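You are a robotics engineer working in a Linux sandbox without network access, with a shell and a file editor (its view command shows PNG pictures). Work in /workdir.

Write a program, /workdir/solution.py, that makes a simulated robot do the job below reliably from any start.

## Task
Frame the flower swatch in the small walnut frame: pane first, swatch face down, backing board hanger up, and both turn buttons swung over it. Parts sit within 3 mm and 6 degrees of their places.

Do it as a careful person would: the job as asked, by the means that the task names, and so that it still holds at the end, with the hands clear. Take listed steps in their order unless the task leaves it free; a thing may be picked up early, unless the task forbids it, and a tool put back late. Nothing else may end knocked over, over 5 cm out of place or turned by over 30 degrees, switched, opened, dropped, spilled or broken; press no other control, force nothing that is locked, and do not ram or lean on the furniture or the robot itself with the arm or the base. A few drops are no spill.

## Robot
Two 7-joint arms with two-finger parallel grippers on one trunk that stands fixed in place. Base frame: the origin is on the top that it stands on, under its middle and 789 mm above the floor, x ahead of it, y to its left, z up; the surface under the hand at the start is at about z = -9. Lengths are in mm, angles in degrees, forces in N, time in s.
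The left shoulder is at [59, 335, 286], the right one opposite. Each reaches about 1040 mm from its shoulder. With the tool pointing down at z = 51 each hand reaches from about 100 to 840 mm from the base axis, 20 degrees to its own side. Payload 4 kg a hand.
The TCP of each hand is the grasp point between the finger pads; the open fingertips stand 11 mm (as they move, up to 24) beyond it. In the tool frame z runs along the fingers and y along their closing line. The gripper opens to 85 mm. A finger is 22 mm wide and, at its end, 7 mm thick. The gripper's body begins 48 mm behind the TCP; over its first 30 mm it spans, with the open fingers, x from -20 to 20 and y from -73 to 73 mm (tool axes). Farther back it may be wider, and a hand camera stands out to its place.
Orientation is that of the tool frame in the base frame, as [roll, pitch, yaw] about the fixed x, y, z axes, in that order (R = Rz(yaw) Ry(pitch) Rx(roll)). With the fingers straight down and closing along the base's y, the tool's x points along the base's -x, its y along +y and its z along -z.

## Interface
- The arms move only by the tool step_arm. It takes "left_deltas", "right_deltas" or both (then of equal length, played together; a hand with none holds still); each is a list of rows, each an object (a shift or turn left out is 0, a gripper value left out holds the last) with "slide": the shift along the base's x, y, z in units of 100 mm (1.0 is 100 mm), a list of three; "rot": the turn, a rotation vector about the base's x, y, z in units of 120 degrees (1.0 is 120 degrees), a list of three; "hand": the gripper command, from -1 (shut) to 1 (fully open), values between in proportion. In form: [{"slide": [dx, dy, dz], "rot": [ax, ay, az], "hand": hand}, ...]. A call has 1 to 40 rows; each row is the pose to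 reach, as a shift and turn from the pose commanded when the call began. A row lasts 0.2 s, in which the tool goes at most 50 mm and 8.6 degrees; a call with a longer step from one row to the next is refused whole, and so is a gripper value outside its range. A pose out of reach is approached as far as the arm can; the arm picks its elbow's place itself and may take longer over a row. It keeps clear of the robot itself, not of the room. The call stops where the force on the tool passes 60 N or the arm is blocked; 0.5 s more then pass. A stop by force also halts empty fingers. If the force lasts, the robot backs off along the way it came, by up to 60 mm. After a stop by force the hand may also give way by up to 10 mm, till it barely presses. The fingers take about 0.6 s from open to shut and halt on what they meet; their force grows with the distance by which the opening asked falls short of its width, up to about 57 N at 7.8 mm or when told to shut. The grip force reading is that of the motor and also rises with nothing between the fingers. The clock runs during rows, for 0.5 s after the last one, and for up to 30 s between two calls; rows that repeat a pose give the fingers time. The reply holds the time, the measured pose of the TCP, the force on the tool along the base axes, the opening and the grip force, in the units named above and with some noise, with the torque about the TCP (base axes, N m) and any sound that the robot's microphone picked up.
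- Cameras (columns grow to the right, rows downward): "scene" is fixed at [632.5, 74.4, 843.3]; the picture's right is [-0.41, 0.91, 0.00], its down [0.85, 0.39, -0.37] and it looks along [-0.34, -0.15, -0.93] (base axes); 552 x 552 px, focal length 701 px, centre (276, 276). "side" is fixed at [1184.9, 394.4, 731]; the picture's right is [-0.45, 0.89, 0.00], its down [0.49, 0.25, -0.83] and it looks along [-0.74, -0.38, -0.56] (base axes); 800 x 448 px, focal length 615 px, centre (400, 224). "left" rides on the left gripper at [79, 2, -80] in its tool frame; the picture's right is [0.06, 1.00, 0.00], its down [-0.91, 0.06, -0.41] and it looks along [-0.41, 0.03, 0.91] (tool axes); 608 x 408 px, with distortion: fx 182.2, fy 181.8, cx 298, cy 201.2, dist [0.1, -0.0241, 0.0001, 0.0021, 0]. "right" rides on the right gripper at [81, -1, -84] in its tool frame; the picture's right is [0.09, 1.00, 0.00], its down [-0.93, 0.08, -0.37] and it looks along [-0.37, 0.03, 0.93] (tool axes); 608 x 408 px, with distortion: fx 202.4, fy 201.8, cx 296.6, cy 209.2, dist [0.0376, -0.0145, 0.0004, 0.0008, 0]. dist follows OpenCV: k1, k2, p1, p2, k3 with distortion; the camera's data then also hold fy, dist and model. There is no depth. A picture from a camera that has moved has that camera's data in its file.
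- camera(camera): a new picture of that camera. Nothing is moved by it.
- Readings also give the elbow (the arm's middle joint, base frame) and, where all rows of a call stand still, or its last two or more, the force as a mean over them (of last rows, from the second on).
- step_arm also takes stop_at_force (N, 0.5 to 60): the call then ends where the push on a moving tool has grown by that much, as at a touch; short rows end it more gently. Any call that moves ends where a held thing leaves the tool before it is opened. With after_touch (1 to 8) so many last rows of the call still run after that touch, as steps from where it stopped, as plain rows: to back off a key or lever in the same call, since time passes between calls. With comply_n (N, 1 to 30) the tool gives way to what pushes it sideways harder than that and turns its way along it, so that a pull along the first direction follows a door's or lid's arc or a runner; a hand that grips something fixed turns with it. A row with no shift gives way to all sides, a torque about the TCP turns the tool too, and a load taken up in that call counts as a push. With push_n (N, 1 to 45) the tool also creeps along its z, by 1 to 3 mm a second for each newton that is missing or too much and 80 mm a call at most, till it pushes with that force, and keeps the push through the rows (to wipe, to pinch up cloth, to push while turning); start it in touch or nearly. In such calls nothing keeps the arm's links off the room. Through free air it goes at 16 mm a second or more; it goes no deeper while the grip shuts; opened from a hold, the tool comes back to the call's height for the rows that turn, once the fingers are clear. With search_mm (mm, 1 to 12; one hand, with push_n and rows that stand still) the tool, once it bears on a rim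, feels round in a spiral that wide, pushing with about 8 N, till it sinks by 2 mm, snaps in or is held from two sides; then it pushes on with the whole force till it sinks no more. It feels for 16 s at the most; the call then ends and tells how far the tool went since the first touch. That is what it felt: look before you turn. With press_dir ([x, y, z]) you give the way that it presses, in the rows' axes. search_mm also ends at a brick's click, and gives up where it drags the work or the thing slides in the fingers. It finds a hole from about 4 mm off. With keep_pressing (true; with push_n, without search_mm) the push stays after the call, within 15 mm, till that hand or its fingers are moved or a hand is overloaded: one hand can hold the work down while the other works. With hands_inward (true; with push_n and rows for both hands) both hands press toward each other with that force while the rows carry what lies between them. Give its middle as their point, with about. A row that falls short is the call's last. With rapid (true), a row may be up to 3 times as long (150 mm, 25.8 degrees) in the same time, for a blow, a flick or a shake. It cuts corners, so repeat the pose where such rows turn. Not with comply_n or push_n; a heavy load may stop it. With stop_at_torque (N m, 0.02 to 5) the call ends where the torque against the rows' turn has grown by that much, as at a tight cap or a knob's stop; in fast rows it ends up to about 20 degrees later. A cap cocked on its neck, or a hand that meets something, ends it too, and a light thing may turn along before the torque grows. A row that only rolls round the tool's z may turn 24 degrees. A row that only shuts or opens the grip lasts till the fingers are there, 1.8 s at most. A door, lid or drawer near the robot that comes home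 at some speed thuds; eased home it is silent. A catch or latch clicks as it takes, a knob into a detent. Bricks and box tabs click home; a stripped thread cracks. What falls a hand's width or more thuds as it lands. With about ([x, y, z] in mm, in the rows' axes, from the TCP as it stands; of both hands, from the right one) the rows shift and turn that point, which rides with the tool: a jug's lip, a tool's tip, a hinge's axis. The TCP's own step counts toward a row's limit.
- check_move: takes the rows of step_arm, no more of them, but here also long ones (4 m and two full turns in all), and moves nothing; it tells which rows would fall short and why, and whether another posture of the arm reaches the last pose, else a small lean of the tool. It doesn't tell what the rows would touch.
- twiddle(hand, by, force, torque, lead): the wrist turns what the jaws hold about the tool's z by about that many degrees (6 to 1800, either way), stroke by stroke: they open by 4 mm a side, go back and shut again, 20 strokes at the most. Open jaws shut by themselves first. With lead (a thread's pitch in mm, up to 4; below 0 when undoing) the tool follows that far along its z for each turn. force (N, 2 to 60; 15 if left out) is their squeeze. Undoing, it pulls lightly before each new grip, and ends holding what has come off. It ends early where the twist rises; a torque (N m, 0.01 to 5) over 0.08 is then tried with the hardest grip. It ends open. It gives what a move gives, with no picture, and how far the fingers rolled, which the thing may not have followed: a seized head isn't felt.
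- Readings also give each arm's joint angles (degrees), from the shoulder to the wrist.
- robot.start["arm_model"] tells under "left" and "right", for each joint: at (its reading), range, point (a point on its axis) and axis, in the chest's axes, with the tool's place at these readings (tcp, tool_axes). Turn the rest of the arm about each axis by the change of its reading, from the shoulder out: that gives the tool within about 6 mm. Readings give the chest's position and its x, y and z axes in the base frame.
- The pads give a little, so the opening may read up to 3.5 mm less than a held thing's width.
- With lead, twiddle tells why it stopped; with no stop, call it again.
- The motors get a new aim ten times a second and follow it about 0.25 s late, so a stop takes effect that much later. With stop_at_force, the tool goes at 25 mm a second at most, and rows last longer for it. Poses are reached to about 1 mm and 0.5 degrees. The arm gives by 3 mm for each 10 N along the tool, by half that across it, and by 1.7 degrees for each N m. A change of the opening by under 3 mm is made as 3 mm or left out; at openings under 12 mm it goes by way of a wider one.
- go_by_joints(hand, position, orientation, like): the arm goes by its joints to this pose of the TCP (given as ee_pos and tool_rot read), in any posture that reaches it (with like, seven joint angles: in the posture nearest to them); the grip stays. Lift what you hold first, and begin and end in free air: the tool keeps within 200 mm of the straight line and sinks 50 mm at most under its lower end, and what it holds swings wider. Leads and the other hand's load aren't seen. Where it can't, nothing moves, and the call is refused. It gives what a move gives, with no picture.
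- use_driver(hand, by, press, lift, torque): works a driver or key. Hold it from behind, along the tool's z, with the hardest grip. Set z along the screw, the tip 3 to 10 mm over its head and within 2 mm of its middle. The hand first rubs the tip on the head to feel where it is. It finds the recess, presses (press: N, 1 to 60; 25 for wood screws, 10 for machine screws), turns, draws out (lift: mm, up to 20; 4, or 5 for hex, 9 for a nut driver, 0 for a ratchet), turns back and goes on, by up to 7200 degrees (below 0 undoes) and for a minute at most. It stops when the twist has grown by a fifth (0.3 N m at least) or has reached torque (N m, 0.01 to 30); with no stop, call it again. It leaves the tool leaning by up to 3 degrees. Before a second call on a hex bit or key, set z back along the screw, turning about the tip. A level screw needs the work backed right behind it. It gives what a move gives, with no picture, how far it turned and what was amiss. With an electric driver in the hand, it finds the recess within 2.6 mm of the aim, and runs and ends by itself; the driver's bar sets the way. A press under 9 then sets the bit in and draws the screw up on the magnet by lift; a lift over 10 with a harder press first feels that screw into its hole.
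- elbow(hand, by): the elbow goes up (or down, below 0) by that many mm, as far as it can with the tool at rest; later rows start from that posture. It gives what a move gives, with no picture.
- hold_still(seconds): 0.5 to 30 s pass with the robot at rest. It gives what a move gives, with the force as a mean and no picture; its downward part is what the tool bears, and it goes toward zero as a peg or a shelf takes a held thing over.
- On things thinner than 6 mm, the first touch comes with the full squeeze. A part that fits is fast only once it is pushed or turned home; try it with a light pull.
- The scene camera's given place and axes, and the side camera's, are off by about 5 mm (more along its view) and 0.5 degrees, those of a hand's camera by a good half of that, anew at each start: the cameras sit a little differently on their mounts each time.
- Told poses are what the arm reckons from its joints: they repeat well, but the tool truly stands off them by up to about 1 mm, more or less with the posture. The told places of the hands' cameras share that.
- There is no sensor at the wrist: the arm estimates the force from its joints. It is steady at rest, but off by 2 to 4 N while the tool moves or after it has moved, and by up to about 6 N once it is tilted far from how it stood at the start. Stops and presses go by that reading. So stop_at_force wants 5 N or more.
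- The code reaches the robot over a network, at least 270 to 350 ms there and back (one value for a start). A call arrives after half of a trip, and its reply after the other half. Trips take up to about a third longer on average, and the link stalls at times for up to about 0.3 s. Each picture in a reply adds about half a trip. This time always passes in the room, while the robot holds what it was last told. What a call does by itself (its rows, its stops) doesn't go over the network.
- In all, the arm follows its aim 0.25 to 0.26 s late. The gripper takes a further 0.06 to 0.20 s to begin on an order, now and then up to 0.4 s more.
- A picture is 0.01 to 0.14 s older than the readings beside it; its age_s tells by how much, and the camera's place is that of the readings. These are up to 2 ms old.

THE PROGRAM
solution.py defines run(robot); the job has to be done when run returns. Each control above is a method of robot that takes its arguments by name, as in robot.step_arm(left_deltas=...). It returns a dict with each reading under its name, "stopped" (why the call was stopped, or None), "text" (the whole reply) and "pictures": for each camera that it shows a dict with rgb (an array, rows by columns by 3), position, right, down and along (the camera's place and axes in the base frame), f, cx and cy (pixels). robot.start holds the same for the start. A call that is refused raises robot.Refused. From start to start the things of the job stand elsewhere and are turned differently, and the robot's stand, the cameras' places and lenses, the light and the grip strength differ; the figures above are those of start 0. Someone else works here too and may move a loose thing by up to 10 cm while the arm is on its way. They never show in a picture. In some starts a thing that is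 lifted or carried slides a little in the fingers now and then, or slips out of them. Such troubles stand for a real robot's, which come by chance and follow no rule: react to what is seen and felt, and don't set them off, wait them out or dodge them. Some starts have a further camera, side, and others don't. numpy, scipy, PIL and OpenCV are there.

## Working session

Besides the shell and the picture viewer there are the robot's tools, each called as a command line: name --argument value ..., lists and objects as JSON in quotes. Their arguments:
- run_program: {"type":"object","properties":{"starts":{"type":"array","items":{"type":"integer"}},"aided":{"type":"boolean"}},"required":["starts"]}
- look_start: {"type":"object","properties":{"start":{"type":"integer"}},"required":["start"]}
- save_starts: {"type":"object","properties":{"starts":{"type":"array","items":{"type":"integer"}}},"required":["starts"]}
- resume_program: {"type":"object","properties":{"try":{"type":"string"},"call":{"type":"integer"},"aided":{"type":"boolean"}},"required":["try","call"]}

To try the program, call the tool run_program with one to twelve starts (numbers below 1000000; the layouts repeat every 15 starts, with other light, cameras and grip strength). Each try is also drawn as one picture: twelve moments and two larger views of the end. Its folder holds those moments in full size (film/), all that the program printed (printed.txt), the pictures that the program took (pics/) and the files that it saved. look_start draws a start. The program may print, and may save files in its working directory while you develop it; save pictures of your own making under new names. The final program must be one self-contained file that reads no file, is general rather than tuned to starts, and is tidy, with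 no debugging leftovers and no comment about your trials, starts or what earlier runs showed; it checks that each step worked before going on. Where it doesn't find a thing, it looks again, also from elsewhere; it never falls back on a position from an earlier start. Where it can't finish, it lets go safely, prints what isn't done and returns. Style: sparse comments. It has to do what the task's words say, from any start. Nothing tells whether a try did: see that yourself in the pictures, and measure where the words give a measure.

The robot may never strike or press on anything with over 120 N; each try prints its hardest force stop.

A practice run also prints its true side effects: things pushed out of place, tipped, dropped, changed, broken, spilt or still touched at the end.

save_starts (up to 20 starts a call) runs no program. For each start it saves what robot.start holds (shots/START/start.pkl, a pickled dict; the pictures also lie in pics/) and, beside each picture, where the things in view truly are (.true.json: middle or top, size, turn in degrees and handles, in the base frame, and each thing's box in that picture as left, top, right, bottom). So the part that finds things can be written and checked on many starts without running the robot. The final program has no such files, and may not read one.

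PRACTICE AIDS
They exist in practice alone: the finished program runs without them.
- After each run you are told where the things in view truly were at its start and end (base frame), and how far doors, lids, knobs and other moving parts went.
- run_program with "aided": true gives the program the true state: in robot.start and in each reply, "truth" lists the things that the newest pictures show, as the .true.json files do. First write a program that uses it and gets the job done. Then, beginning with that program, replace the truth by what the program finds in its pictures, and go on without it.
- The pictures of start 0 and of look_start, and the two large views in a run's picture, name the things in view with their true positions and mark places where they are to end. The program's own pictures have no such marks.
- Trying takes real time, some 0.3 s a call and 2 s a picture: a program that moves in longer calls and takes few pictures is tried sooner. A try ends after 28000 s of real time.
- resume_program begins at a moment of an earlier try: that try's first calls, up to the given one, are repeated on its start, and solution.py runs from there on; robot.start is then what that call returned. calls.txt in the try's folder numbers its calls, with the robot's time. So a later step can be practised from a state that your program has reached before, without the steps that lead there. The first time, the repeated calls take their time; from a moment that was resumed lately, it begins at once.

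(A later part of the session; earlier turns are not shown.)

```bash
cd /workdir/dev && cat d_bench.py; sed -n 240,290p e_job.py
```

```text
# ---------------------------------------------------------------- moving about and finding things

PARTS = ("pane", "swatch", "board")
# Height of each part's underside over the frame's rim once it is seated.
SEAT = {"pane": -9.3, "swatch": -7.3, "board": -4.6}


class HandCamera:
    def __init__(self, arm):
        self.arm, self.mounts = arm, []
        self.calibrate(arm.robot.start["pictures"][arm.name])

    def calibrate(self, picture):
        if self.arm.opening > FULL_OPENING - 1.5:
            mount, support = mount_error(View(picture), self.arm.pose, FULL_OPENING)
            if support > 0.75:
                self.mounts.append(mount)

    def shot(self):
        picture = self.arm.robot.camera(camera=self.arm.name)["pictures"][self.arm.name]
        self.calibrate(picture)
        return picture, self.arm.pose, self.arm.opening

    def view(self, shot=None):
        picture, tool, opening = shot or self.shot()
        view = View(picture, hand_boxes(tool, opening))
        view.pose = tool @ np.mean(self.mounts or [np.eye(4)], 0) @ inv(tool) @ view.pose
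        return view


class Bench:
    """Both arms, the cameras, and what is known of the things on the table."""

    def __init__(self, robot):
        self.robot = robot
        self.arms = [Arm(robot, "left"), Arm(robot, "right")]
        self.cameras = {arm: HandCamera(arm) for arm in self.arms}
        self.feet = [arm.shoulder[:2] for arm in self.arms] + [np.zeros(2)]
        self.parked = set()
        self.berths = {arm: [tool_pose(arm.shoulder + apply(turn(Z * angle * arm.outward), X * 370),
                                       (angle - 60) * arm.outward) for angle in (0, 20, 40, 60, 85)] for arm in self.arms}
        eye, along = (np.array(robot.start["pictures"]["scene"][key]) for key in ("position", "along"))
        self.middle = eye - along * eye[2] / along[2]
        self.load = np.zeros((0, 3))
        self.tall = np.zeros((0, 3))
        self.table, self.scale, self.measures = 0.0, 1.0, []
        self.known, self.buttons = {}, [0, 0]
        self.setbacks, self.dice = [], np.random.default_rng(0)
        self.scene = self.pair = self.focus = None
        self.choice = self.arms[0], self.arms[0].pose

    def crowding(self, poses):
        """How far the hand would come into the margin round tall things."""
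        offsets = np.array([apply(T, HAND_BALLS[:, :3]) for T in poses])[:, :, None] - self.tall
        offsets[..., 2] = np.maximum(offsets[..., 2] - 10, 0)
        return np.max(HAND_BALLS[:, 3:] + 20 - norm(offsets), initial=0)

    def route(self, arm, a, b, step=35, heights=(35, 80, 130, 210)):
        """A way from a to b that keeps the fingers and their load over the things between."""
        lowest = np.vstack([self.load, patch((22, 70), 20, (2, 2))])
        direct = [a] + arm.line(a, b, step)
        paths = [[shift(Z * max(0, self.table + height - apply(T, lowest)[:, 2].min())) @ T for T in direct]
                 for height in heights]
        path = paths[np.argmin([self.crowding(path) + height / 20 for path, height in zip(paths, heights)])]
        return arm.line(a, path[0], step) + path[1:] + arm.line(path[-1], b, step)

    def go(self, arm, T, **how):
        self.parked.discard(arm)
        arm.follow(self.route(arm, arm.aim, T, **how))

    def park(self, arm, wide=False):
        """Takes an arm just out of the other's way, or wide, out of the fixed cameras' sight of the work."""
        berths = self.berths[arm]
        edge = max((pos(thing.pose)[1] * arm.outward for thing in self.known.values()),
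                   default=self.middle[1] * arm.outward + 100)
        k = sum(pos(T)[1] * arm.outward < edge + (330 if wide else 240) for T in berths[:-1])
        if (wide or arm not in self.parked) and gap(arm.aim, berths[k])[0] > 20:
            try:
                self.go(arm, berths[k], step=45)
            except Trouble:
                del berths[max(k, 1):]
                raise
        self.parked.add(arm)

    def reach(self, arm, poses):
        """How many of the poses the arm can go to in turn."""
        legs = [self.route(arm, a, b) for a, b in zip([arm.aim] + poses, poses)]
        stride = max(4, sum(map(len, legs)) // (40 - len(legs)) + 1)
        legs = [leg[::-stride][::-1] for leg in legs]
        return np.searchsorted(np.cumsum([len(leg) for leg in legs]), arm.reach(sum(legs, [])), "right")

    def choose(self, options, purpose):
        """Takes options of (cost, tool poses, plan); gives an arm and a good plan that it can reach.

        Choices like those that led to setbacks are avoided.
        """
        ranked = []
        for arm, (cost, poses, plan) in itertools.product(self.arms, options):
            strain = max(arm.strain(T) for T in poses)
            if strain < 50:
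                turning = sum(gap(a, b)[1] for a, b in zip([arm.aim] + poses, poses))
                cost += strain + self.crowding(poses) / 2 + turning / 200 + (arm in self.parked)
                cost += self.dice.random() * min(len(self.setbacks), 3)
                cost += sum(0.5 + 4 * close(poses[0], T, 40, 30) for other, T in self.setbacks if other is arm)
                ranked.append((cost, len(ranked), arm, poses, plan))
        dead_ends = {arm: [] for arm in self.arms}
        for _, _, arm, poses, plan in sorted(ranked):
            if len(dead_ends[arm]) > 25 or any(np.allclose(poses[:len(end)], end) for end in dead_ends[arm]):
                continue
            self.park(self.arms[arm is self.arms[0]])
            count = self.reach(arm, poses)
            if count == len(poses):
                self.choice = arm, poses[0]
                return arm, plan
            dead_ends[arm].append(poses[:count + 1])
        raise Trouble(f"neither hand can {purpose}")

    def pictures(self, options):
        """Views from each pose of the best option of (cost, tool poses)."""
        arm, poses = self.choose([(cost, poses, poses) for cost, poses in options], "get a view")
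        shots = []
        for T in poses:
            self.go(arm, T)
            if arm.opening < FULL_OPENING - 3:
                arm.grip(FULL_OPENING)
            shots.append(self.cameras[arm].shot())
        return [self.cameras[arm].view(shot) for shot in shots]

    def look_at(self, pose, slants=(0, 20)):
        """Takes a close pair of views, diagonal to the thing's edges."""
        swings = [(slant / 13, side * slant) for slant in slants for side in SIDES[:4 if slant else 1]]
        self.pair = self.pictures([
            (cost + (distance - 170) / 20,
             [tool_pose(pos(pose), yaw_of(pose) + heading, swing) @ shift([distance / 4 - 80, y, 82 - distance])
              for y in (-45, 45)])
            for heading in (45, 135, 225, 315) for cost, swing in swings for distance in (170, 260)])
        self.focus = pos(pose)

    def sweep(self, centre, count, across=90):
        """Views from a zigzag high over centre, best in the direction across."""
        above = [*centre[:2], self.table + 290]
        return self.pictures([
            (2 - stride / 18 + abs(wrap(turned, 180)) / 10,
             [tool_pose(above, across + turned) @ shift([stride * (k - (count - 1) / 2) - 90, 25 * (-1) ** k, 0])
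              @ turn(Y * 12) for k in range(count)])
            for turned in range(0, 360, 20) for stride in (36, 24)])

    def map_tall_things(self):
        places = np.array([pos(thing.pose) for thing in self.known.values()])
        axes = np.linalg.svd((places - places.mean(0)) * [1, 1, 0])[2]
        centre = ((places @ axes.T).max(0) + (places @ axes.T).min(0)) @ axes / 2
        self.tall = tall_points(self.sweep(centre, 8, bearing(axes[0]) + 90), self.table)

    def solids(self, names):
        return [b for name in names if name in self.known for b in boxes_of(SHAPES[name], *self.known[name][:2])]

    def headroom(self, points, but):
        """How far the points can sink before one meets the table or a known thing."""
        room, solids = points[:, 2] - self.table, self.solids(set(self.known) - {but})
        solids += [box(button_pose(self.known["frame"].pose, self.scale, end, angle), *BUTTON * self.scale)
                   for end, angle in enumerate(self.buttons)]
        for to_box, low, high in solids:
            local = apply(to_box, points)
            over = np.all((local[:, :2] > low[:2] - 1.5) & (local[:, :2] < high[:2] + 1.5), 1)
            room = np.where(over, np.minimum(room, local[:, 2] - high[2]), room)
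        return room.min()

    def seat(self, name):
        return self.known["frame"].pose @ shift(Z * SEAT[name] * self.scale)

    def over_pocket(self, pose):
        return "frame" in self.known and norm((pos(pose) - pos(self.known["frame"].pose))[:2]) < 4

    def pocket_fits(self, name, views):
        """Fits of a part that is seated in the frame, or has one side on the rim."""
        starts = [self.seat(name)]
        for out, length in zip(SIDES, [*SHEET, *SHEET]):
            slope = np.cross(out, Z) * np.degrees(-SEAT[name] / length)
            starts.append(starts[0] @ shift(out * 4) @ turn_about(-out * length * self.scale / 2, slope))
        return [fit(SHAPES[name], start, self.scale, views, [2.5, 2.5, 0.8, 1.5, 1.5, 2, 0], self.solids(["frame"]))
                for start in starts]

    def candidates(self, name, views, centre, radius, fits=(), blockers=None):
        """Pairs of (score, fit) for a thing near centre, best first."""
        sized = self.measures and name != "rest"
        stereo, loose = len(views) > 1, name in PARTS
        if blockers is None:
            blockers = self.solids(set(["board"] if loose else PARTS) - {name})
        tilt = loose * (10 if stereo else 3)
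        spread = [4, 4, stereo * (name != "rest") * 8, tilt, tilt, 4, 0.5 if sized else 4]
        scales = [self.scale] if sized else [0.93, 0.99, 1.05]
        starts = spot(name, views[0], np.array([*centre[:2], self.table + (10 if loose else 15)]), radius, scales)
        fits = list(fits) + [fit(SHAPES[name], pose, scale, views, spread, blockers) for pose, scale in starts]
        scores = [rating(name, found, views, blockers, stereo and self.over_pocket(found.pose)) for found in fits]
        return sorted(zip(scores, fits), key=lambda pair: -pair[0])

    def overviews(self):
        """Views of the table, each with the middle of what it shows, from ever more places."""
        for arm in self.arms:
            self.park(arm, wide=True)
        self.scene = View(self.robot.camera(camera="scene")["pictures"]["scene"])
        yield self.scene, self.middle
        if "side" in self.robot.start["pictures"]:
            yield View(self.robot.camera(camera="side")["pictures"]["side"]), self.middle
        for centre in (self.middle, self.middle - Y * 220, self.middle + Y * 220):
            yield self.sweep(centre, 1)[0], centre

    def survey(self, names):
        """Notes roughly where the named things are."""
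        for view, middle in self.overviews():
            for name in names:
                self.known.pop(name, None)
                for score, found in self.candidates(name, [view], middle, 480)[:1]:
                    if score > 0.3:
                        self.known[name] = found
            if self.known:
                return
        raise Trouble("none of the things is in sight")

    def guesses(self, name):
        if name in self.known:
            yield self.known[name].pose
        for view, middle in self.overviews():
            yield from (found.pose for score, found in self.candidates(name, [view], middle, 480)[:2] if score > 0.15)

    def in_focus(self, pose):
        return self.pair is not None and norm(pos(pose) - self.focus) < 40

    def note_frame(self, found):
        """The frame's size and height do not change, so all looks at it count toward them."""
        self.measures.append((found.scale, pos(found.pose)[2]))
        self.scale, rim = np.median(self.measures, 0)
        self.table = rim - FRAME_HEIGHT * self.scale
        found = fit(SHAPES["frame"], shift(Z * (rim - pos(found.pose)[2])) @ found.pose, self.scale, self.pair,
                    [0.7, 0.7, 0, 0, 0, 0.5, 0], self.solids(PARTS))
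        self.known["frame"] = found
        self.buttons = [button_angle(found.pose, self.scale, end, self.pair) for end in (0, 1)]

    def find(self, name):
        """Measures a thing from close by, searching for it if it is not where it was."""
        for pose in self.guesses(name):
            for _ in range(2):
                if not self.in_focus(pose):
                    self.look_at(pose)
                framed = name in PARTS and self.in_focus(self.known["frame"].pose)
                fits = self.pocket_fits(name, self.pair) if framed else []
                ranked = self.candidates(name, self.pair, pos(pose), 130, fits)
                if not ranked:
                    break
                score, found = ranked[0][0], turned_like(ranked[0][1], pose)
                as_expected = close(found.pose, pose, 15, 12)
                if score < (0.25 if not as_expected else 0.17 if name == "pane" else 0.08):
                    break
                self.known[name], pose = found, found.pose
                if self.in_focus(pose):
                    if name == "frame":
                        self.note_frame(found)
                    return pose
        raise Trouble(f"the {name} was not found")
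        arm.move(shift(Z * 12) @ poses[0], 8)
        self.lower(arm, poses[0])
        arm.grip(0, 0)
        if not 1.2 < arm.opening < 5.5:
            raise Trouble("the fingers did not close on the button")
        poses = [shift(-Z * bear_down) @ T for T in poses]
        arm.move(poses[0], free=False)
        arm.follow(poses, free=False)
        self.release(arm, 14)

    def swing_button(self, end, goal):
        """Bearing down keeps the frame from turning along; in a tight spot the swing takes two strokes."""
        start = self.buttons[end]
        count = 2 * int(abs(goal - start) / 12) + 3
        self.lead_fin([(abs(lean) / 5 + 12 * (1 - share),
                        [self.fin_pose(end, start + (goal - start) * t, heading, lean) for t in np.linspace(0, share, count)])
                       for share in (1, 0.5) for heading in (0, 180) for lean in LEANS], "swing a button", 1.5)

    def shut_button(self, end):
        """The fin ends where the fingers led it, so it falls short by as much as the frame has turned along."""
        for _ in range(3):
            before = self.known["frame"].pose
            self.swing_button(end, 90)
            turned = wrap(yaw_of(self.find("frame")) - yaw_of(before))
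            if abs(turned) < 3 or abs(self.buttons[end] + turned - 90) > 12:
                return
            self.buttons[end] = 90 - turned

    def draw_frame_clear(self):
        """Draws the frame a little way by its far button if it is too near the robot to work on; tells if so."""
        frame = self.known["frame"].pose
        pivots = np.array([pos(button_pose(frame, self.scale, end, 0)) for end in (0, 1)])
        distances = norm(pivots[:, None, :2] - self.feet)
        near, foot = np.unravel_index(distances.argmin(), distances.shape)
        if distances.min() > 136:
            return False
        way = np.append(unit(pos(frame)[:2] - self.feet[foot]), 0) * min(146 - distances.min(), 40)
        self.lead_fin([(abs(lean) / 5, [shift(way * t) @ self.fin_pose(1 - near, self.buttons[1 - near], heading, lean)
                                        for t in np.linspace(0, 1, 11)])
                       for heading in (0, 180) for lean in LEANS], "draw the frame clear", 0.3)
        return True

    # Turning a sheet over

    def rib_places(self):
        """Places for a sheet across the ribs."""
        return [self.known["rest"].pose @ shift(X * x) @ turn(Z * 90) for x in (-70, -35, 0, 35, 70)]

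    def scoops(self, name):
        """Ways to slide one finger under a long edge of a part, with room for its tip and its knuckle."""
        sheet = self.known[name].pose
```

```bash
cd /workdir/dev && cat c_vision.py
```

```text
# ---------------------------------------------------------------- pictures

# Brightness, then red against green and yellow against blue, which count for more.
OPPONENT = np.array([[0.3, 1, 0.5], [0.4, -1, 0.5], [0.3, 0, -1]], np.float32) * np.float32([1, 1.5, 1.5])
TONES = np.array([[1, 0.5, 1 / 3], [-1, 0.5, 1 / 3], [0, -1, 1 / 3]], np.float32)


def box(pose, low, high):
    return inv(pose), np.minimum(low, high), np.maximum(low, high)


def hand_boxes(tool, opening):
    tip, half = tip_reach(opening), opening / 2
    boxes = [box(tool, [-38, -45, -140], [38, 45, -62]), box(tool, [-22, -40, -70], [22, 40, -52])]
    for side in (-1, 1):
        boxes += [box(tool, [-12, side * (half - 0.5), tip - 39], [12, side * (half + 9), tip + 1]),
                  box(tool, [-9, side * half, tip - 39], [9, side * (half + 15), tip - 2]),
                  box(tool, [-20, side * max(half - 14, 0), -100], [20, side * (half + 32), tip - 36])]
    return boxes


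def tones(colours):
    """Redness, yellowness and lightness on a log scale, where a colour cast is a mere offset."""
    return np.log(np.maximum(colours @ inv(OPPONENT), 0) + 12) @ TONES


class View:
    """A picture, its camera's place and the boxes that hide parts of it."""

    def __init__(self, picture, blockers=()):
        self.image = picture["rgb"].astype(np.float32) @ OPPONENT
        sample = tones(self.image[::4, ::4].reshape(-1, 3))
        self.cast = np.median(sample[sample[:, 2] >= min(4.3, np.median(sample[:, 2]))], 0)
        self.pose = shift(picture["position"])
        self.pose[:3, :3] = np.column_stack([picture["right"], picture["down"], picture["along"]])
        self.focal = np.array([picture["f"], picture.get("fy", picture["f"])])
        self.centre = np.array([picture["cx"], picture["cy"]]) - 0.5
        self.dist = picture.get("dist", np.zeros(5))
        self.blockers = list(blockers)

    def project(self, points):
        local = apply(inv(self.pose), points)
        x, y = np.moveaxis(local[..., :2] / np.maximum(local[..., 2:], 1), -1, 0)
        k1, k2, p1, p2, k3 = self.dist
        r = np.minimum(x * x + y * y, 4)
        gain = 1 + r * (k1 + r * (k2 + r * k3)) + 2 * (p1 * y + p2 * x).clip(-0.1, 0.1)
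        return np.stack([x * gain + p2 * r, y * gain + p1 * r], -1) * self.focal + self.centre

    def at(self, pixels):
        grid = pixels.astype(np.float32).reshape(len(pixels), -1, 2)
        colours = cv2.remap(self.image, grid, None, cv2.INTER_LINEAR, borderMode=cv2.BORDER_REPLICATE)
        return colours.reshape(*pixels.shape[:-1], 3)

    def colours(self, points):
        return self.at(self.project(points))

    def tones(self, points):
        return tones(self.colours(points)) - self.cast

    def sees(self, points, blockers=()):
        pixels = self.project(points)
        seen = np.all((pixels > 3) & (pixels < np.array(self.image.shape[1::-1]) - 4), -1)
        for to_box, low, high in self.blockers + list(blockers):
            eye = apply(to_box, pos(self.pose))
            ray = apply(to_box, points) - eye + 1e-9
            a, b = (low - eye) / ray, (high - eye) / ray
            enter, leave = np.minimum(a, b).max(-1), np.maximum(a, b).min(-1)
            seen &= (enter > leave) | (leave < 0) | (enter > 1 - 0.6 / norm(ray))
        return seen


# ---------------------------------------------------------------- shapes

# Sizes at scale 1; the true scale is measured.
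SHEET = np.array([86.5, 54.4])
FRAME, POCKET = np.array([127, 94.8]), np.array([89.2, 57])
FRAME_HEIGHT, RIM, PIVOT = 13.7, 18.9, 54
REST, RIB_HEIGHT, RIB_OFFSET = np.array([230, 80, 16]), 11, 22
SIDES = np.array([X, Y, -X, -Y])
THICKNESS = {"pane": 2, "swatch": 2.7, "board": 3.5}
HANGER = np.array([28, 12, 10.6])
BUTTON = np.array([[-4, -4, 0], [21, 4, 12]])


def outline(size, z, drop=0, centre=(0, 0), hole=False, sides=range(4), piece=12):
    """Short stretches of a rectangle's edges: start, end, way off the face, and the wall below."""
    stretches = []
    for side in sides:
        out = apply(turn(Z * 90 * side), X)
        half = size[1 - side % 2] / 2 - 1.5
        stops = np.linspace(-half, half, max(1, round(2 * half / piece)) + 1)
        points = [*centre, z] + out * size[side % 2] / 2 + np.cross(Z, out) * stops[:, None]
        stretches += [[a, b, -out if hole else out, -Z * drop] for a, b in zip(points, points[1:])]
    return stretches


def patch(size, z, count=(9, 6), centre=(0, 0)):
    x, y = np.meshgrid(*[np.linspace(-s / 2, s / 2, n) for s, n in zip(size, count)])
    return np.column_stack([x.ravel() + centre[0], y.ravel() + centre[1], np.full(x.size, float(z))])


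def block(size, bottom, top, centre=(0, 0)):
    half = np.array(size[:2]) / 2
    return [*(centre - half), bottom], [*(centre + half), top]


class Shape:
    def __init__(self, edges, face, blocks=()):
        self.edges, self.face, self.blocks = np.array(edges, float), np.array(face), np.array(blocks)
        self.points = np.vstack([self.edges[:, 0], self.face])


def finger_shape(opening, origin):
    """The outline of both pads, in the tool's axes about origin."""
    tip, half, edges, face = tip_reach(opening), opening / 2, [], []
    for side in (-1, 1):
        stretches = [[(9.3, half + 3, tip), (9.3, half + 7, tip), X],
                     [(9.3, half + 8.1, tip - 1.5), (9.3, half + 8.1, tip - 5.5), Y]]
        stretches += [[(x, half, tip), (x + 7, half, tip), -Y] for x in (-7, 0)]
        stretches += [[(-10, half, tip - z), (-10, half, tip - z - 9), -X] for z in (6, 15, 24)]
        edges += [np.array([a, b, out, (0, 0, 0)]) * [1, side, 1] for a, b, out in stretches]
        face += [[x, side * half, tip - z] for x in (-4, 4) for z in (12, 25)]
    edges = np.array(edges)
    edges[:, :2] -= origin
    return Shape(edges, face - origin)


def ring(size, z):
    return np.array(outline(size, z))[:, 0]


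SHAPES = {
    "frame": Shape(outline(FRAME, 0) + outline(POCKET, 0, hole=True), ring(FRAME - RIM, 0),
                   [block(FRAME * (1 - out ** 2) + RIM * out ** 2, -FRAME_HEIGHT, 0, out * (FRAME - RIM) / 2)
                    for out in SIDES[:, :2]]),
    "pane": Shape(outline(SHEET, 2, 2), patch(SHEET - 16, 2, (6, 4)), [block(SHEET, 0, 2)]),
    "swatch": Shape(outline(SHEET, 2.7, 2.7), patch(SHEET - 16, 2.7, (6, 4)), [block(SHEET, 0, 2.7)]),
    "board": Shape(outline(SHEET, 3.5, 2), ring(SHEET - 18, 3.5),
                   [block(SHEET, 0, 3.5), block(HANGER, 3.5, 3.5 + HANGER[2])]),
    "rest": Shape(outline(REST, -RIB_HEIGHT, 2, sides=(1, 3)), patch(REST[:2] - 14, -5, (12, 4)),
                  [block(REST, -REST[2], -RIB_HEIGHT)]
                  + [block((REST[0] + 60, 5.5), -RIB_HEIGHT, 0, (0, y)) for y in (-RIB_OFFSET, RIB_OFFSET)]),
}
# Mean and spread of the tones that a thing shows against the room.
LOOKS = {
    "frame": [((0.2, 0.24, -0.35), (0.1, 0.12, 0.4))],
    "pane": [((-0.16, -0.06, 0.25), (0.08, 0.1, 0.35))],
    "swatch": [((0.25, 0.03, 0.28), (0.11, 0.09, 0.3)), ((0.01, 0.1, 0.46), (0.06, 0.11, 0.2))],
    "board": [((0.16, 0.32, 0), (0.07, 0.1, 0.35))],
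    "rest": [((0.2, 0.38, -0.16), (0.09, 0.13, 0.4))],
}


def likeness(looks, seen):
    return np.max([np.exp(-np.sum(((seen - np.float32(mean)) / np.float32(spread)) ** 2, -1) / 6)
                   for mean, spread in looks], 0)


def boxes_of(shape, pose, scale):
    return [box(pose, low * scale, high * scale) for low, high in shape.blocks]


# ---------------------------------------------------------------- fitting shapes to edges

Fit = collections.namedtuple("Fit", "pose scale support shown")


def nudged(pose, change):
    return shift(change[:3]) @ turn_about(pos(pose), change[3:6]) @ pose


def turned_like(found, pose):
    """Every shape looks the same after half a turn; this picks the way round that is nearer to pose."""
    return found._replace(pose=found.pose @ HALF_TURN) if gap(found.pose, pose)[1] > 90 else found


def find_edges(view, shape, pose, scale, reach, blockers):
    """For each visible stretch: how it moves with the pose, and the likely edges across it."""
    a, b = (apply(pose, shape.edges[:, k] * scale) for k in (0, 1))
    out, wall = (shape.edges[:, k] @ pose[:3, :3].T for k in (2, 3))
    wall = wall * scale * (np.sum((pos(view.pose) - a) * out, 1) > 0)[:, None]
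    a, b = a + wall, b + wall
    blockers = list(blockers) + boxes_of(shape, pose, scale)
    middle, face = (a + b) / 2, apply(pose, shape.face * scale)
    seen = view.sees(np.array([a, b, middle]), blockers).all(0)
    face_seen = view.sees(face, blockers)
    own = np.median(view.colours(face[face_seen] if face_seen.any() else face), 0)

    start, end, centre = view.project(a), view.project(b), view.project(middle)
    across = unit((end - start) @ [[0, 1], [-1, 0]])
    across *= np.sign(np.sum((view.project(middle + out) - centre) * across, 1))[:, None]
    steps = np.arange(-reach - 3, reach + 3.1, 0.5)
    pixels = (centre[:, None, None] + across[:, None, None] * steps[:, None, None]
              + (end - start)[:, None, None] * np.linspace(-0.5, 0.5, 11)[:, None])
    colours = view.at(pixels).mean(2)
    slope = 2 * norm(ndimage.gaussian_filter1d(colours, 1.2, axis=1, order=1))
    unlike = norm((colours - own) * [0.5, 1, 1]) + 4
    inner, outer = np.roll(unlike, 5, 1), np.roll(unlike, -5, 1)
    merit = np.tanh((slope / 6) ** 2) * (0.3 + 0.7 * np.clip(0.3 + 1.5 * (outer - inner) / (outer + inner), 0, 1))
    before, after = np.roll(slope, 1, 1), np.roll(slope, -1, 1)
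    merit *= (slope > before) & (slope >= after) & (np.abs(steps) <= reach)
    merit *= np.sqrt(slope / (ndimage.maximum_filter1d(slope, 13, axis=1) + 1e-6))
    place = steps + 0.25 * ((after - before) / np.maximum(2 * slope - before - after, 1e-6)).clip(-1, 1)
    best = np.argsort(-merit, 1)[:, :4]

    pull = np.column_stack([np.sum((view.project(middle + axis) - centre) * across, 1) for axis in (X, Y, Z)])
    lever = middle - pos(pose)
    moves = np.column_stack([pull, np.radians(np.cross(lever, pull)), np.sum(lever * pull, 1) / 100])
    return moves[seen], np.take_along_axis(place, best, 1)[seen], np.take_along_axis(merit, best, 1)[seen]


def fit(shape, pose, scale, views, spread, blockers=()):
    """Refines a pose; spread tells how far x, y, z, the three turns and the size (%) may be off."""
    spread = np.maximum(spread, 1e-3)
    dice, total = np.random.default_rng(0), np.zeros(7)
    zoom = max(view.focal[0] / norm(pos(view.pose) - apply(pose, shape.face[0])) for view in views)
    for reach, guesses in ((np.ceil(3 + 2.5 * spread[0] * zoom), 160), (4, 24), (3, 1)):
        found = [find_edges(view, shape, pose, scale, reach, blockers) for view in views]
        moves, places, merits = (np.concatenate(column) for column in zip(*found))
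        if len(moves) < 5:
            return Fit(pose, scale, 0, 0)
        changes = dice.normal(size=(guesses, 7)) * spread * np.linspace(0, 1.2 if guesses > 100 else 0.3, guesses)[:, None]
        for slack in (reach / 2, reach / 3.5, 1.2, 0.9, 0.7, 0.7):
            misses = places - (changes @ moves.T)[..., None]
            weights = merits * np.exp(-0.5 * (misses / slack) ** 2)
            aims, weights = places[np.arange(len(places)), weights.argmax(2)], weights.max(2)
            weighted = moves.T * weights[:, None] * 4 / slack ** 2
            changes = np.linalg.solve(weighted @ moves + np.diag(spread ** -2.0),
                                      weighted @ aims[..., None] - (total / spread ** 2)[:, None])[..., 0]
        best = np.argmax(weights.sum(1) - 0.12 * np.sum(((total + changes) / spread) ** 2, 1))
        total += changes[best]
        pose, scale = nudged(pose, changes[best]), scale * (1 + changes[best, 6] / 100)
    return Fit(pose, scale, weights[best].mean(), len(moves) / len(shape.edges) / len(views))


def mount_error(view, tool, opening):
    """The correction, in the tool frame, that puts a hand camera where its view of the pads says."""
    origin = apply(inv(tool), pos(view.pose))
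    told = tool @ shift(origin)
    found = fit(finger_shape(opening, origin), told, 1, [view], [2.5, 2.5, 2.5, 0.3, 0.3, 0.3, 0])
    return inv(tool) @ told @ inv(found.pose) @ tool, found.support


# ---------------------------------------------------------------- searching

CELL = 2.5


def level_grid(centre, radius, cell=CELL):
    count = 2 * int(radius / cell) + 1
    return patch([(count - 1) * cell] * 2, 0, (count, count)).reshape(count, count, 3) + centre


def spot(name, view, centre, radius, scales, count=5):
    """The likeliest poses and scales of a thing that lies about level within radius of centre."""
    shape = SHAPES[name]
    middles = shape.edges[:, :2, :2].mean(1)
    axes = np.abs(shape.edges[:, 2]).argmax(1)
    margin = int(np.abs(middles).max() * max(scales) / CELL) + 2
    grid = level_grid(centre + Z * shape.edges[0, 0, 2], radius + margin * CELL)
    layers = np.dstack([view.colours(grid), likeness(LOOKS[name], view.tones(grid)) * view.sees(grid)])
    size, half, found = len(grid), len(grid) // 2, []

    def gathered(maps, points):
        corners = np.round(points[:, :2] / CELL).astype(int) + margin
        return sum(m[y:y + size - 2 * margin, x:x + size - 2 * margin] for m, (x, y) in zip(maps, corners)) / len(points)

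    for yaw in range(0, 180, 4):
        turned = cv2.warpAffine(layers, cv2.getRotationMatrix2D((half, half), yaw, 1), (size, size))
        colours, like = turned[..., :3].copy(), cv2.blur(turned[..., 3], (3, 3))
        slopes = [cv2.blur(cv2.Sobel(colours, -1, x, y, scale=1 / 4), (1 + 4 * y, 1 + 4 * x)) ** 2 @ np.ones(3, np.float32)
                  for x, y in ((1, 0), (0, 1))]
        clutter = cv2.blur(slopes[0] + slopes[1], (7, 7)) + 200
        edges = [cv2.GaussianBlur(cv2.dilate(slope / (slope + clutter), None), (3, 3), 0) for slope in slopes]
        for scale in scales:
            score = (gathered([edges[axis] for axis in axes], middles * scale) ** 2
                     * (0.1 + gathered(itertools.repeat(like), shape.face * scale)))
            rows, columns = np.nonzero((score == cv2.dilate(score, np.ones((15, 15)))) & (score > 0.02))
            found += [(score[r, c], yaw, scale, c + margin - half, r + margin - half) for r, c in zip(rows, columns)]
    picks = []
    for _, yaw, scale, x, y in sorted(found, reverse=True)[:600]:
        pose = flat_pose(centre, yaw) @ shift([x * CELL, y * CELL, 0])
        if all(norm(pos(pose) - pos(other)) > 14 or abs(wrap(yaw - yaw_of(other), 180)) > 18 for other, _ in picks):
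            picks.append((pose, scale))
        if len(picks) == count:
            break
    return picks


def resemblance(name, found, views, blockers=(), looks=None):
    """How much the visible part of a fitted face has the colour of the thing."""
    face = apply(found.pose, SHAPES[name].face * found.scale)
    seen = np.concatenate([view.tones(face)[view.sees(face, blockers)] for view in views])
    return likeness(looks or LOOKS[name], seen).mean() if len(seen) else 0


def shows_ledge(sheet, views, blockers):
    """Whether the frame's ledge shows through a sheet in the pocket, as a sharp-edged dark band."""
    outward = np.array(outline(SHEET - 14, 0))[:, 2]
    points = apply(sheet.pose, np.array([ring(SHEET - 14, 0) + outward * step for step in (1, 3, 5)]) * sheet.scale)
    inner, band, outer = np.hstack([view.tones(points)[:, view.sees(points, blockers).all(0), 2] for view in views])
    return np.sum(inner - band - np.maximum(band - outer, 0) > 0.03) > 0.3 * len(band)


def rating(name, found, views, blockers=(), framed=False):
    """Near 1 for a fit that surely shows the thing."""
    colour = resemblance(name, found, views, blockers)
    if name not in THICKNESS:
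        return (found.support / 0.8) ** 3 * colour * min(1, found.shown / 0.3) ** 3
    odds = {other: resemblance(name, found, views, blockers, LOOKS[other]) for other in THICKNESS}
    if framed:
        odds["pane"] *= 3 if shows_ledge(found, views, blockers) else 0.5
    else:
        odds[name] *= 1.5
    return found.support ** 4 * (colour + 0.1) * (odds[name] == max(odds.values())) * min(1, found.shown / 0.75) ** 3


def shows_flowers(swatch, views):
    """Whether the swatch's face is up: it is pink, or, washed out by glare, shows one pattern in both views."""
    grid = apply(swatch.pose, patch((SHEET - 18) * swatch.scale, THICKNESS["swatch"], (69, 37))).reshape(37, 69, 3)
    greys = [view.colours(grid)[..., 0] for view in views]
    details = [ndimage.gaussian_filter(grey, 1.2) - ndimage.gaussian_filter(grey, 3) for grey in greys]
    clear = ndimage.binary_erosion(np.all([view.sees(grid) for view in views], 0), iterations=2)
    face, back = (resemblance("swatch", swatch, views, looks=[look]) for look in LOOKS["swatch"])
    return face > back or np.sum(details[0] * details[1] * clear) > 0.45 * clear.sum()


def shows_hanger(board, views):
    top = THICKNESS["board"] + HANGER[2]
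    hanger = Shape(outline(HANGER, top, piece=7), patch(HANGER[:2] - 6, top, (4, 2)))
    return fit(hanger, board.pose, board.scale, views, [0.5, 0.5, 0.5, 0, 0, 0.5, 0]).support > 0.35


def button_pose(frame, scale, end, angle):
    """Origin at the screw, x along the button; angle 0 lies along the rim, 90 over the pocket."""
    return frame @ turn(Z * 180 * end) @ shift(X * PIVOT * scale) @ turn(Z * (90 + angle))


def button_angle(frame, scale, end, views):
    angles = np.arange(-135, 225, 2)
    fin = np.array([[x, 0, z] for x in (8, 11, 14, 17) for z in (2, 5, 8, 11)]) * scale
    points = np.array([apply(button_pose(frame, scale, end, angle), fin) for angle in angles])
    seen = np.array([view.sees(points) for view in views])
    brass = np.array([view.tones(points) @ [-0.5, 1, 0] for view in views])
    brass = np.sum(brass * seen, (0, 2)) / (seen.sum((0, 2)) + 1)
    weights = np.maximum(brass - 0.6 * brass.max() - 0.4 * np.median(brass), 1e-9)
    return np.average(angles, weights=weights * (np.abs(angles - angles[brass.argmax()]) < 30))


def raised_points(view, others, table):
    """Points well above the table on which a view and its neighbours agree."""
    def enlarged(values):
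        return cv2.resize(values.astype(np.float32), None, fx=4, fy=4)

    def around(values):
        return cv2.blur(values, (9, 9))

    def detail(source, points):
        grey = np.log(source.at(enlarged(source.project(points)))[..., 0] + 20)
        grey = cv2.GaussianBlur(grey, (0, 0), 0.7) - cv2.GaussianBlur(grey, (0, 0), 2.5)
        return grey, enlarged(ndimage.binary_erosion(source.sees(points))) / np.sqrt(around(grey ** 2) + 2e-5)

    eye = pos(view.pose)
    rays = level_grid([*eye[:2], table], 400, 4 * CELL) - eye
    shares = 1 / np.arange(0.27, 2.5, 0.04)
    (own, own_gain), agreement = detail(view, eye + rays), []
    for share in shares:
        scores = [around(own * grey) * gain for grey, gain in (detail(other, eye + rays * share) for other in others)]
        agreement.append(own_gain * (np.mean if share < 0.9 else np.max)(scores, 0))
    agreement = np.array(agreement)
    raised = agreement.max(0) > np.maximum(agreement[shares >= 0.9].max(0) + 0.08, 0.5)
    raised = ndimage.binary_opening(raised, np.ones((2, 2)))
    return eye + enlarged(rays)[raised] * shares[agreement.argmax(0)[raised], None]


def tall_points(views, table):
    """The raised points that at least two views of a sweep find, thinned out."""
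    clouds = [raised_points(b, [a, c], table) for a, b, c in zip(views, views[1:], views[2:])]
    points = np.vstack([a[cKDTree(b).query(a)[0] < 6] for a, b in itertools.combinations(clouds, 2)])
    cells, counts = np.unique(np.round(points / 10), axis=0, return_counts=True)
    return cells[counts >= 3] * 10


def bare_table(view, grid):
    """Where a level grid shows nothing but the plain top."""
    seen = cv2.GaussianBlur(view.tones(grid), (0, 0), 0.8)
    edges = np.abs(seen - cv2.GaussianBlur(seen, (0, 0), 2.5)).sum(-1)
    return view.sees(grid) & (norm(seen[..., :2]) < 0.16) & (cv2.blur(edges, (3, 3)) < 0.05)
```

```bash
cd /workdir/dev && cat y_spy.py z_drop.py sm.sh ed.py lib.py mont.py strip.py; ls ../runs | tail -40
```

```text
import pickle,time,builtins,traceback
NAMES=dict(frame='small walnut frame',pane='acrylic pane',swatch='flower swatch',board='backing board',rest='ribbed rest')
np.set_printoptions(precision=1,suppress=True,linewidth=200)
class Spy:
    def __init__(s,r):
        s.r=r; s.start=r.start; s.Refused=r.Refused; s.T={}; s.log=[]; s.f=open('trace.txt','w'); s.last={}; s.upd(r.start); s.stack=['']; s.job=None
    def upd(s,rep):
        for t in rep.get('truth') or []:
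            o=s.T.get(t['name']); s.T[t['name']]=t
            if o and any(o.get(k)!=t.get(k) for k in('centre','yaw','foot_top_z')) and 'button' not in t['name']: s.say('      ~',t['name'].split()[-1],t['centre'],t.get('yaw'),t.get('tilt'),t.get('foot_top_z'))
        s.last.update({k:v for k,v in rep.items() if k not in('pictures','truth')})
    def say(s,*a): builtins.print(*a,file=s.f,flush=True)
    def __getattr__(s,n):
        def call(**kw):
            try: rep=getattr(s.r,n)(**kw)
            except s.Refused as e: s.say('  ',n,'REFUSED',e); raise
            h='left' if 'left_deltas' in kw else 'right'; tag='/'.join(s.stack[-2:])
            extra=[l[:200] for l in rep['text'].split('\n') if not l.startswith(('left_','right_','time_s','chest','stops so')) and 'joints allow' not in l]
            if n=='step_arm': s.say('  ',s.stack[-1],h[0],len(kw[h+'_deltas']),'t',rep['time_s'],rep[h+'_ee_pos'],'F',rep[h+'_force'],'o',rep[h+'_opening'],rep[h+'_grasp_force'],np.round(rep[h+'_joint angles']).astype(int),*extra)
            elif n!='camera': s.say('  ',n,h[0],len(kw.get(h+'_deltas',[])),*extra)
            s.upd(rep)
            if n=='camera': s.say('   pic',len(s.log),kw['camera'],tag); s.log.append(dict(tag=tag,cam=kw['camera'],pic=rep['pictures'][kw['camera']],last=dict(s.last),truth=dict(s.T),known={k:tuple(v) for k,v in s.job.known.items()},scale=s.job.scale,table=s.job.table,tall=s.job.tall))
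            return rep
        return call
def err(n,P,H=None):
    t=SPY.T.get(NAMES[n])
    if not t: return pos(P)
    s=(SPY.T[NAMES['frame']]['size'][0]+SPY.T[NAMES['frame']]['size'][1])/221.8; h={'frame':-13.7,'pane':2,'swatch':2.7,'board':14.1,'rest':-t['size'][2]/s}[n]*s
    e=apply(P,Z*h/2)-[*t['centre'][:2],(t['centre'][2]+sum(t['foot_top_z']))/3]
    if H is not None: e=apply(turn(-Z*yaw_of(H)),e)
    return f"err{e} yaw{wrap(yaw_of(P)-t['yaw'],180):.1f} tilt{tilt_of(P):.1f}/{t['tilt']}"
def spy(name,after=None):
    f=getattr(Job,name)
    def g(self,*a,**k):
        SPY.stack.append(name+''.join(':'+x for x in a if isinstance(x,str) and x in NAMES))
        try: r=f(self,*a,**k)
        finally: tag=SPY.stack.pop()
        if after:
            try: SPY.say('#',len(SPY.log)-1,tag,*after(self,r,*a))
            except Exception as e: SPY.say('# spy',repr(e))
        return r
    setattr(Job,name,g)
def _find(j,r,n):
    o=[f'sup{j.known[n].support:.2f} s{j.known[n].scale:.3f}',err(n,r)]
    if n=='frame': o+=[np.round(j.buttons),[t['now'] for t in SPY.T.values() if 'button' in t['name']]]
    if n in PARTS and gap(r,j.seat(n))[0]<40: p=inv(j.seat(n))@r; o+=['REL',pos(p),f'{wrap(yaw_of(p),180):.1f} {tilt_of(p):.1f}']
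    return o
def _pinched(j,r,arm,n,*a):
    t=SPY.T.get(NAMES[n])
    return [arm.opening,t and apply(inv(arm.pose),t['centre'])-Z*(tip_reach(3)+j.width/2)]
spy('find',_find); spy('survey',lambda j,r,n:[list(j.known)]); spy('map_tall_things',lambda j,r:[len(j.tall)])
spy('approach',lambda j,r,arm,n,*a:[arm.name]); spy('in_hand',lambda j,r,arm,n,*a:[err(n,r,arm.pose)])
spy('frame_in',lambda j,r,*a:[f"sup{r.support:.2f}",err('frame',r.pose,j.working.pose)])
spy('take',lambda j,r,*a:[f'cost{r[1].cost:.1f} lean{180-tilt_of(r[1].pose):.0f} floor{r[1].on_floor} w{r[1].width:.1f} o{j.hold[1]} sq{r[1].squeeze:.1f}',apply(r[1].pose,Z*tip_reach(r[1].width))])
spy('refresh_rest',lambda j,r,s:[f"sup{j.known['rest'].support:.2f}",err('rest',j.known['rest'].pose,j.known['rest'].pose)])
spy('scoop_up',lambda j,r,arm,n,s:[s.slope,s.side,round(s.depth,1),round(s.offset,1),s.lean,arm.name]); spy('pinched',_pinched)
for n in('nudge','lay_in','drop_in','set_down','back_off','right_board','regrip'): spy(n,lambda *a:[])
spy('swing_button',lambda j,r,*e:[e,np.round(j.buttons),[t['now'] for t in SPY.T.values() if 'button' in t['name']]])
def print(*a): builtins.print(*[str(x)[:110] for x in a]); SPY.say('# !!!!',len(SPY.log)-1,*a)
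def run(robot):
    global SPY
    for c in('left','right','scene'):
        if c not in robot.start['pictures']: robot.start['pictures'][c]=robot.camera(camera=c)['pictures'][c]
    SPY=Spy(robot); j=SPY.job=Job(SPY)
    try: variant(j); j.run()
    except Exception: builtins.print(traceback.format_exc()[-700:])
    finally: pickle.dump(SPY.log,open('log.pkl','wb')); SPY.say('# end',SPY.last['time_s'])
def variant(j): pass
def variant(j):
    rng=np.random.default_rng(int(j.robot.start['pictures']['scene']['rgb'].sum())); go=j.go; rg=j.regrip
    left={'drop_in:pane':int(rng.random()<.6),'lay_in':1,'drop_in:board':int(rng.random()<.3),'slide':int(rng.random()<.6)}
    def g(arm,T,**how):
        tag=SPY.stack[-1]
        if len(j.load) and left.get(tag) and 'heights' not in how:
            left[tag]-=1; path=j.route(arm,arm.aim,T,**how); f=rng.uniform(.25,1); arm.follow(path[:max(2,int(len(path)*f))]); arm.grip(arm.opening+25); SPY.say('# INJECT',tag,round(f,2))
            raise Trouble('dropped '+tag)
        go(arm,T,**how)
    def r(arm,T):
        if left['slide'] and not left['lay_in']: left['slide']=0; d=rng.uniform(6,15); T=shift(Z*d)@T; SPY.say('# INJECT slide',round(d))
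        rg(arm,T)
    j.go=g; j.regrip=r
# usage: sm.sh runprefix pattern
for d in /workdir/runs/$1*; do echo "== ${d##*/}"; grep '^#' $d/trace.txt | grep -E "$2" | cut -c3-${3:-150}; done
def sub(f,*prs):
    p='/workdir/dev/'+f; s=open(p).read()
    for a,b in zip(prs[::2],prs[1::2]):
        if isinstance(a,tuple):
            i=s.index(a[0]); j=s.index(a[1],i+1) if a[1] else len(s); s=s[:i]+b+s[j:]
        else:
            assert s.count(a)==1,(s.count(a),a); s=s.replace(a,b)
    open(p,'w').write(s)
import glob as _g
for _f in sorted(_g.glob('/workdir/dev/[a-h]_*.py')): exec(compile(open(_f).read(),_f,'exec'))
from data import *
np.set_printoptions(precision=2,suppress=True,linewidth=200)
def overlay(pic,view,shape,pose,scale,size=300,margin=12,extra=()):
    P=view.project(apply(pose,shape.edges[:,:2]*scale)); lo,hi=P.reshape(-1,2).min(0)-margin,P.reshape(-1,2).max(0)+margin; k=size/(hi-lo).max(); c=(lo+hi)/2
    im=cv2.warpAffine((255*(pic['rgb']/255)**.8).astype(np.uint8),np.array([[k,0,size/2-k*c[0]],[0,k,size/2-k*c[1]]]),(size,size),flags=cv2.INTER_CUBIC)
    for p in ((P.mean(1)-c)*k+size/2): cv2.circle(im,tuple((p*16).round().astype(int)),20,(255,0,0),-1,cv2.LINE_AA,4)
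    for p in extra: cv2.circle(im,tuple((((view.project(p)-c)*k+size/2)*16).round().astype(int)),20,(0,255,0),-1,cv2.LINE_AA,4)
    return im
def label(im,t):
    im=np.ascontiguousarray(im); cv2.putText(im,t,(3,13),0,.42,(0,0,0),3); cv2.putText(im,t,(3,13),0,.42,(255,255,0),1); return im
NAMES={'frame':F,'pane':PA,'swatch':SW,'board':BO,'rest':RE}
@functools.lru_cache(None)
def mount(r,h):
    M=[mount_error(View(l['pic']),tool(l),85) for l in load(r) if l['cam']==h and l['last'][h+'_opening']>84]
    return np.mean([m for m,s in M if s>.75] or [np.eye(4)],0)
def view_of(r,l):
    h=l['cam']
    if h in('scene','side'): return View(l['pic'])
    T=tool(l); v=View(l['pic'],hand_boxes(T,l['last'][h+'_opening'])); v.pose=T@mount(r,h)@inv(T)@v.pose; return v
def true_scale(l): t=l['truth']; return (t[F]['size'][0]+t[F]['size'][1]+t[PA]['size'][0])/(127+94.8+86.5)
def true_pose(l,n):
    t=l['truth'][NAMES[n]]; s=true_scale(l); h={'frame':-13.7,'pane':2,'swatch':2.7,'board':14.1,'rest':-t['size'][2]/s}[n]*s
    return flat_pose([*t['centre'][:2],(t['centre'][2]+sum(t['foot_top_z']))/3-h/2],t['yaw'])
def rectify(l,v,P,size,k):
    g=patch(size,0,(int(size[0]*k),int(size[1]*k))); g[:,1]*=-1; uv=v.project(apply(P,g)).reshape(int(size[1]*k),-1,2).astype(np.float32)
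    return (255*(cv2.remap(l['pic']['rgb'],uv,None,cv2.INTER_CUBIC)/255)**.8).astype(np.uint8)
def pairs(L,tag):
    I=[i for i,l in enumerate(L) if l['tag']==tag and l['cam'] in('left','right')]
    return [(L[a],L[b]) for a,b in zip(I[::2],I[1::2])]

def known(l,n): return Fit(*l['known'][n])
def bench(l):
    b=Job.__new__(Job); b.known={k:Fit(*v) for k,v in l['known'].items()}; b.scale=l['scale']; b.measures=[(b.scale,l["table"]+13.7*b.scale)]; b.table=l['table']; b.tall=l['tall']; b.buttons=[0,0]; return b
class FakeRobot:
    def __init__(s,start,last): s.start=dict(pickle.load(open(f'/workdir/shots/{start%15}/start.pkl','rb'))); s.start.update(last)
def arms_of(r,l): R=FakeRobot(int(r.split('start')[1].split('_')[0]),l['last']); return [Arm(R,'left'),Arm(R,'right')]
import sys,pickle,numpy as np,cv2
L=pickle.load(open(sys.argv[1]+'/log.pkl','rb'))
idx=eval(sys.argv[2]); nc=int(sys.argv[3]) if len(sys.argv)>3 else 3
ims=[]
for i in idx:
    im=np.ascontiguousarray(L[i]['pic']['rgb'][...,::-1]); 
    if im.shape[:2]!=(408,608):
        s=min(408/im.shape[0],608/im.shape[1]); t=cv2.resize(im,None,fx=s,fy=s); im=np.zeros((408,608,3),np.uint8); im[:t.shape[0],:t.shape[1]]=t
    cv2.putText(im,f"{i} {L[i]['cam']} {L[i]['tag']}",(5,15),0,.5,(0,255,255),1); ims.append(im)
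while len(ims)%nc: ims.append(ims[0]*0)
cv2.imwrite('/tmp/m.png',np.vstack([np.hstack(ims[k:k+nc]) for k in range(0,len(ims),nc)]))
import sys,glob,json,os,numpy as np,cv2
sys.path.insert(0,'/workdir/dev')
import importlib.util
spec=importlib.util.spec_from_file_location('s','/workdir/dev/final_v1.py'); S=importlib.util.module_from_spec(spec); spec.loader.exec_module(S)
rows=[]
NC=14
for d in sorted(sum([glob.glob('../runs/'+p) for p in sys.argv[1:]],[])):
    pics=[]
    for j in sorted(glob.glob(d+'/pics/*.json'),key=lambda s:int(os.path.basename(s).split('_')[0])):
        if 'true' in j or not ('left' in j or 'right' in j): continue
        p=json.load(open(j)); p['rgb']=cv2.imread(j[:-5]+'.png')[...,::-1]; p['n']=os.path.basename(j)[:-5]; pics.append(p)
    V=[S.View(p) for p in pics]
    a,b=V[-2:]
    mid=(S.pos(a.pose)+S.pos(b.pose))/2
    best=None
    for z in (4,12):
      for pose,scale in S.spot('frame',a,np.array([*mid[:2],z]),160,[0.93,0.99,1.05],3):
        f=S.fit(S.SHAPES['frame'],pose,scale,[a,b],[4,4,8,0,0,4,4]); r=S.rating('frame',f,[a,b])
        if best is None or r>best[0]: best=(r,f)
    F=best[1].pose
    g=S.apply(F,S.patch((110,150),0,(88,120))[:,[1,0,2]]).reshape(120,88,3)
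    tiles=[]
    for k in range(9,len(V)-1):
        v,w=V[k],V[k+1]
        e=S.pos(v.pose)-S.pos(F)
        if abs(S.norm(S.pos(v.pose)-S.pos(w.pose))-90)<3 and v.sees(S.apply(F,S.patch((80,50),0,(2,2)))).all() and S.norm(e[:2])<210:
            px=v.project(g).astype(np.float32)
            t=cv2.remap(np.ascontiguousarray(pics[k]['rgb'][...,::-1]),px,None,cv2.INTER_LINEAR)
            cv2.putText(t,pics[k]['n'][:3],(2,10),0,.35,(0,255,255),1); tiles.append(t)
    if len(tiles)>NC: tiles=[tiles[int(round(i))] for i in np.linspace(0,len(tiles)-1,NC)]
    lab=np.zeros((120,50,3),np.uint8); cv2.putText(lab,d.split('start')[-1],(2,60),0,.45,(255,255,255),1)
    rows.append(np.hstack([lab]+tiles+[np.zeros((120,88,3),np.uint8)]*(NC-len(tiles))))
cv2.imwrite('/tmp/s.png',np.vstack(rows))
014_start59
015_start14
016_start44
016_start74
016_start89
017_start105
017_start106
017_start107
017_start108
017_start109
017_start110
017_start111
017_start112
017_start113
017_start114
018_start115
018_start116
018_start117
018_start118
018_start119
018_start120
018_start121
018_start122
018_start123
018_start124
018_start125
018_start126
019_start124
020_start124
021_start124
022_start122
022_start127
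022_start128
022_start129
022_start130
022_start131
022_start132
022_start133
022_start135
022_start136
```

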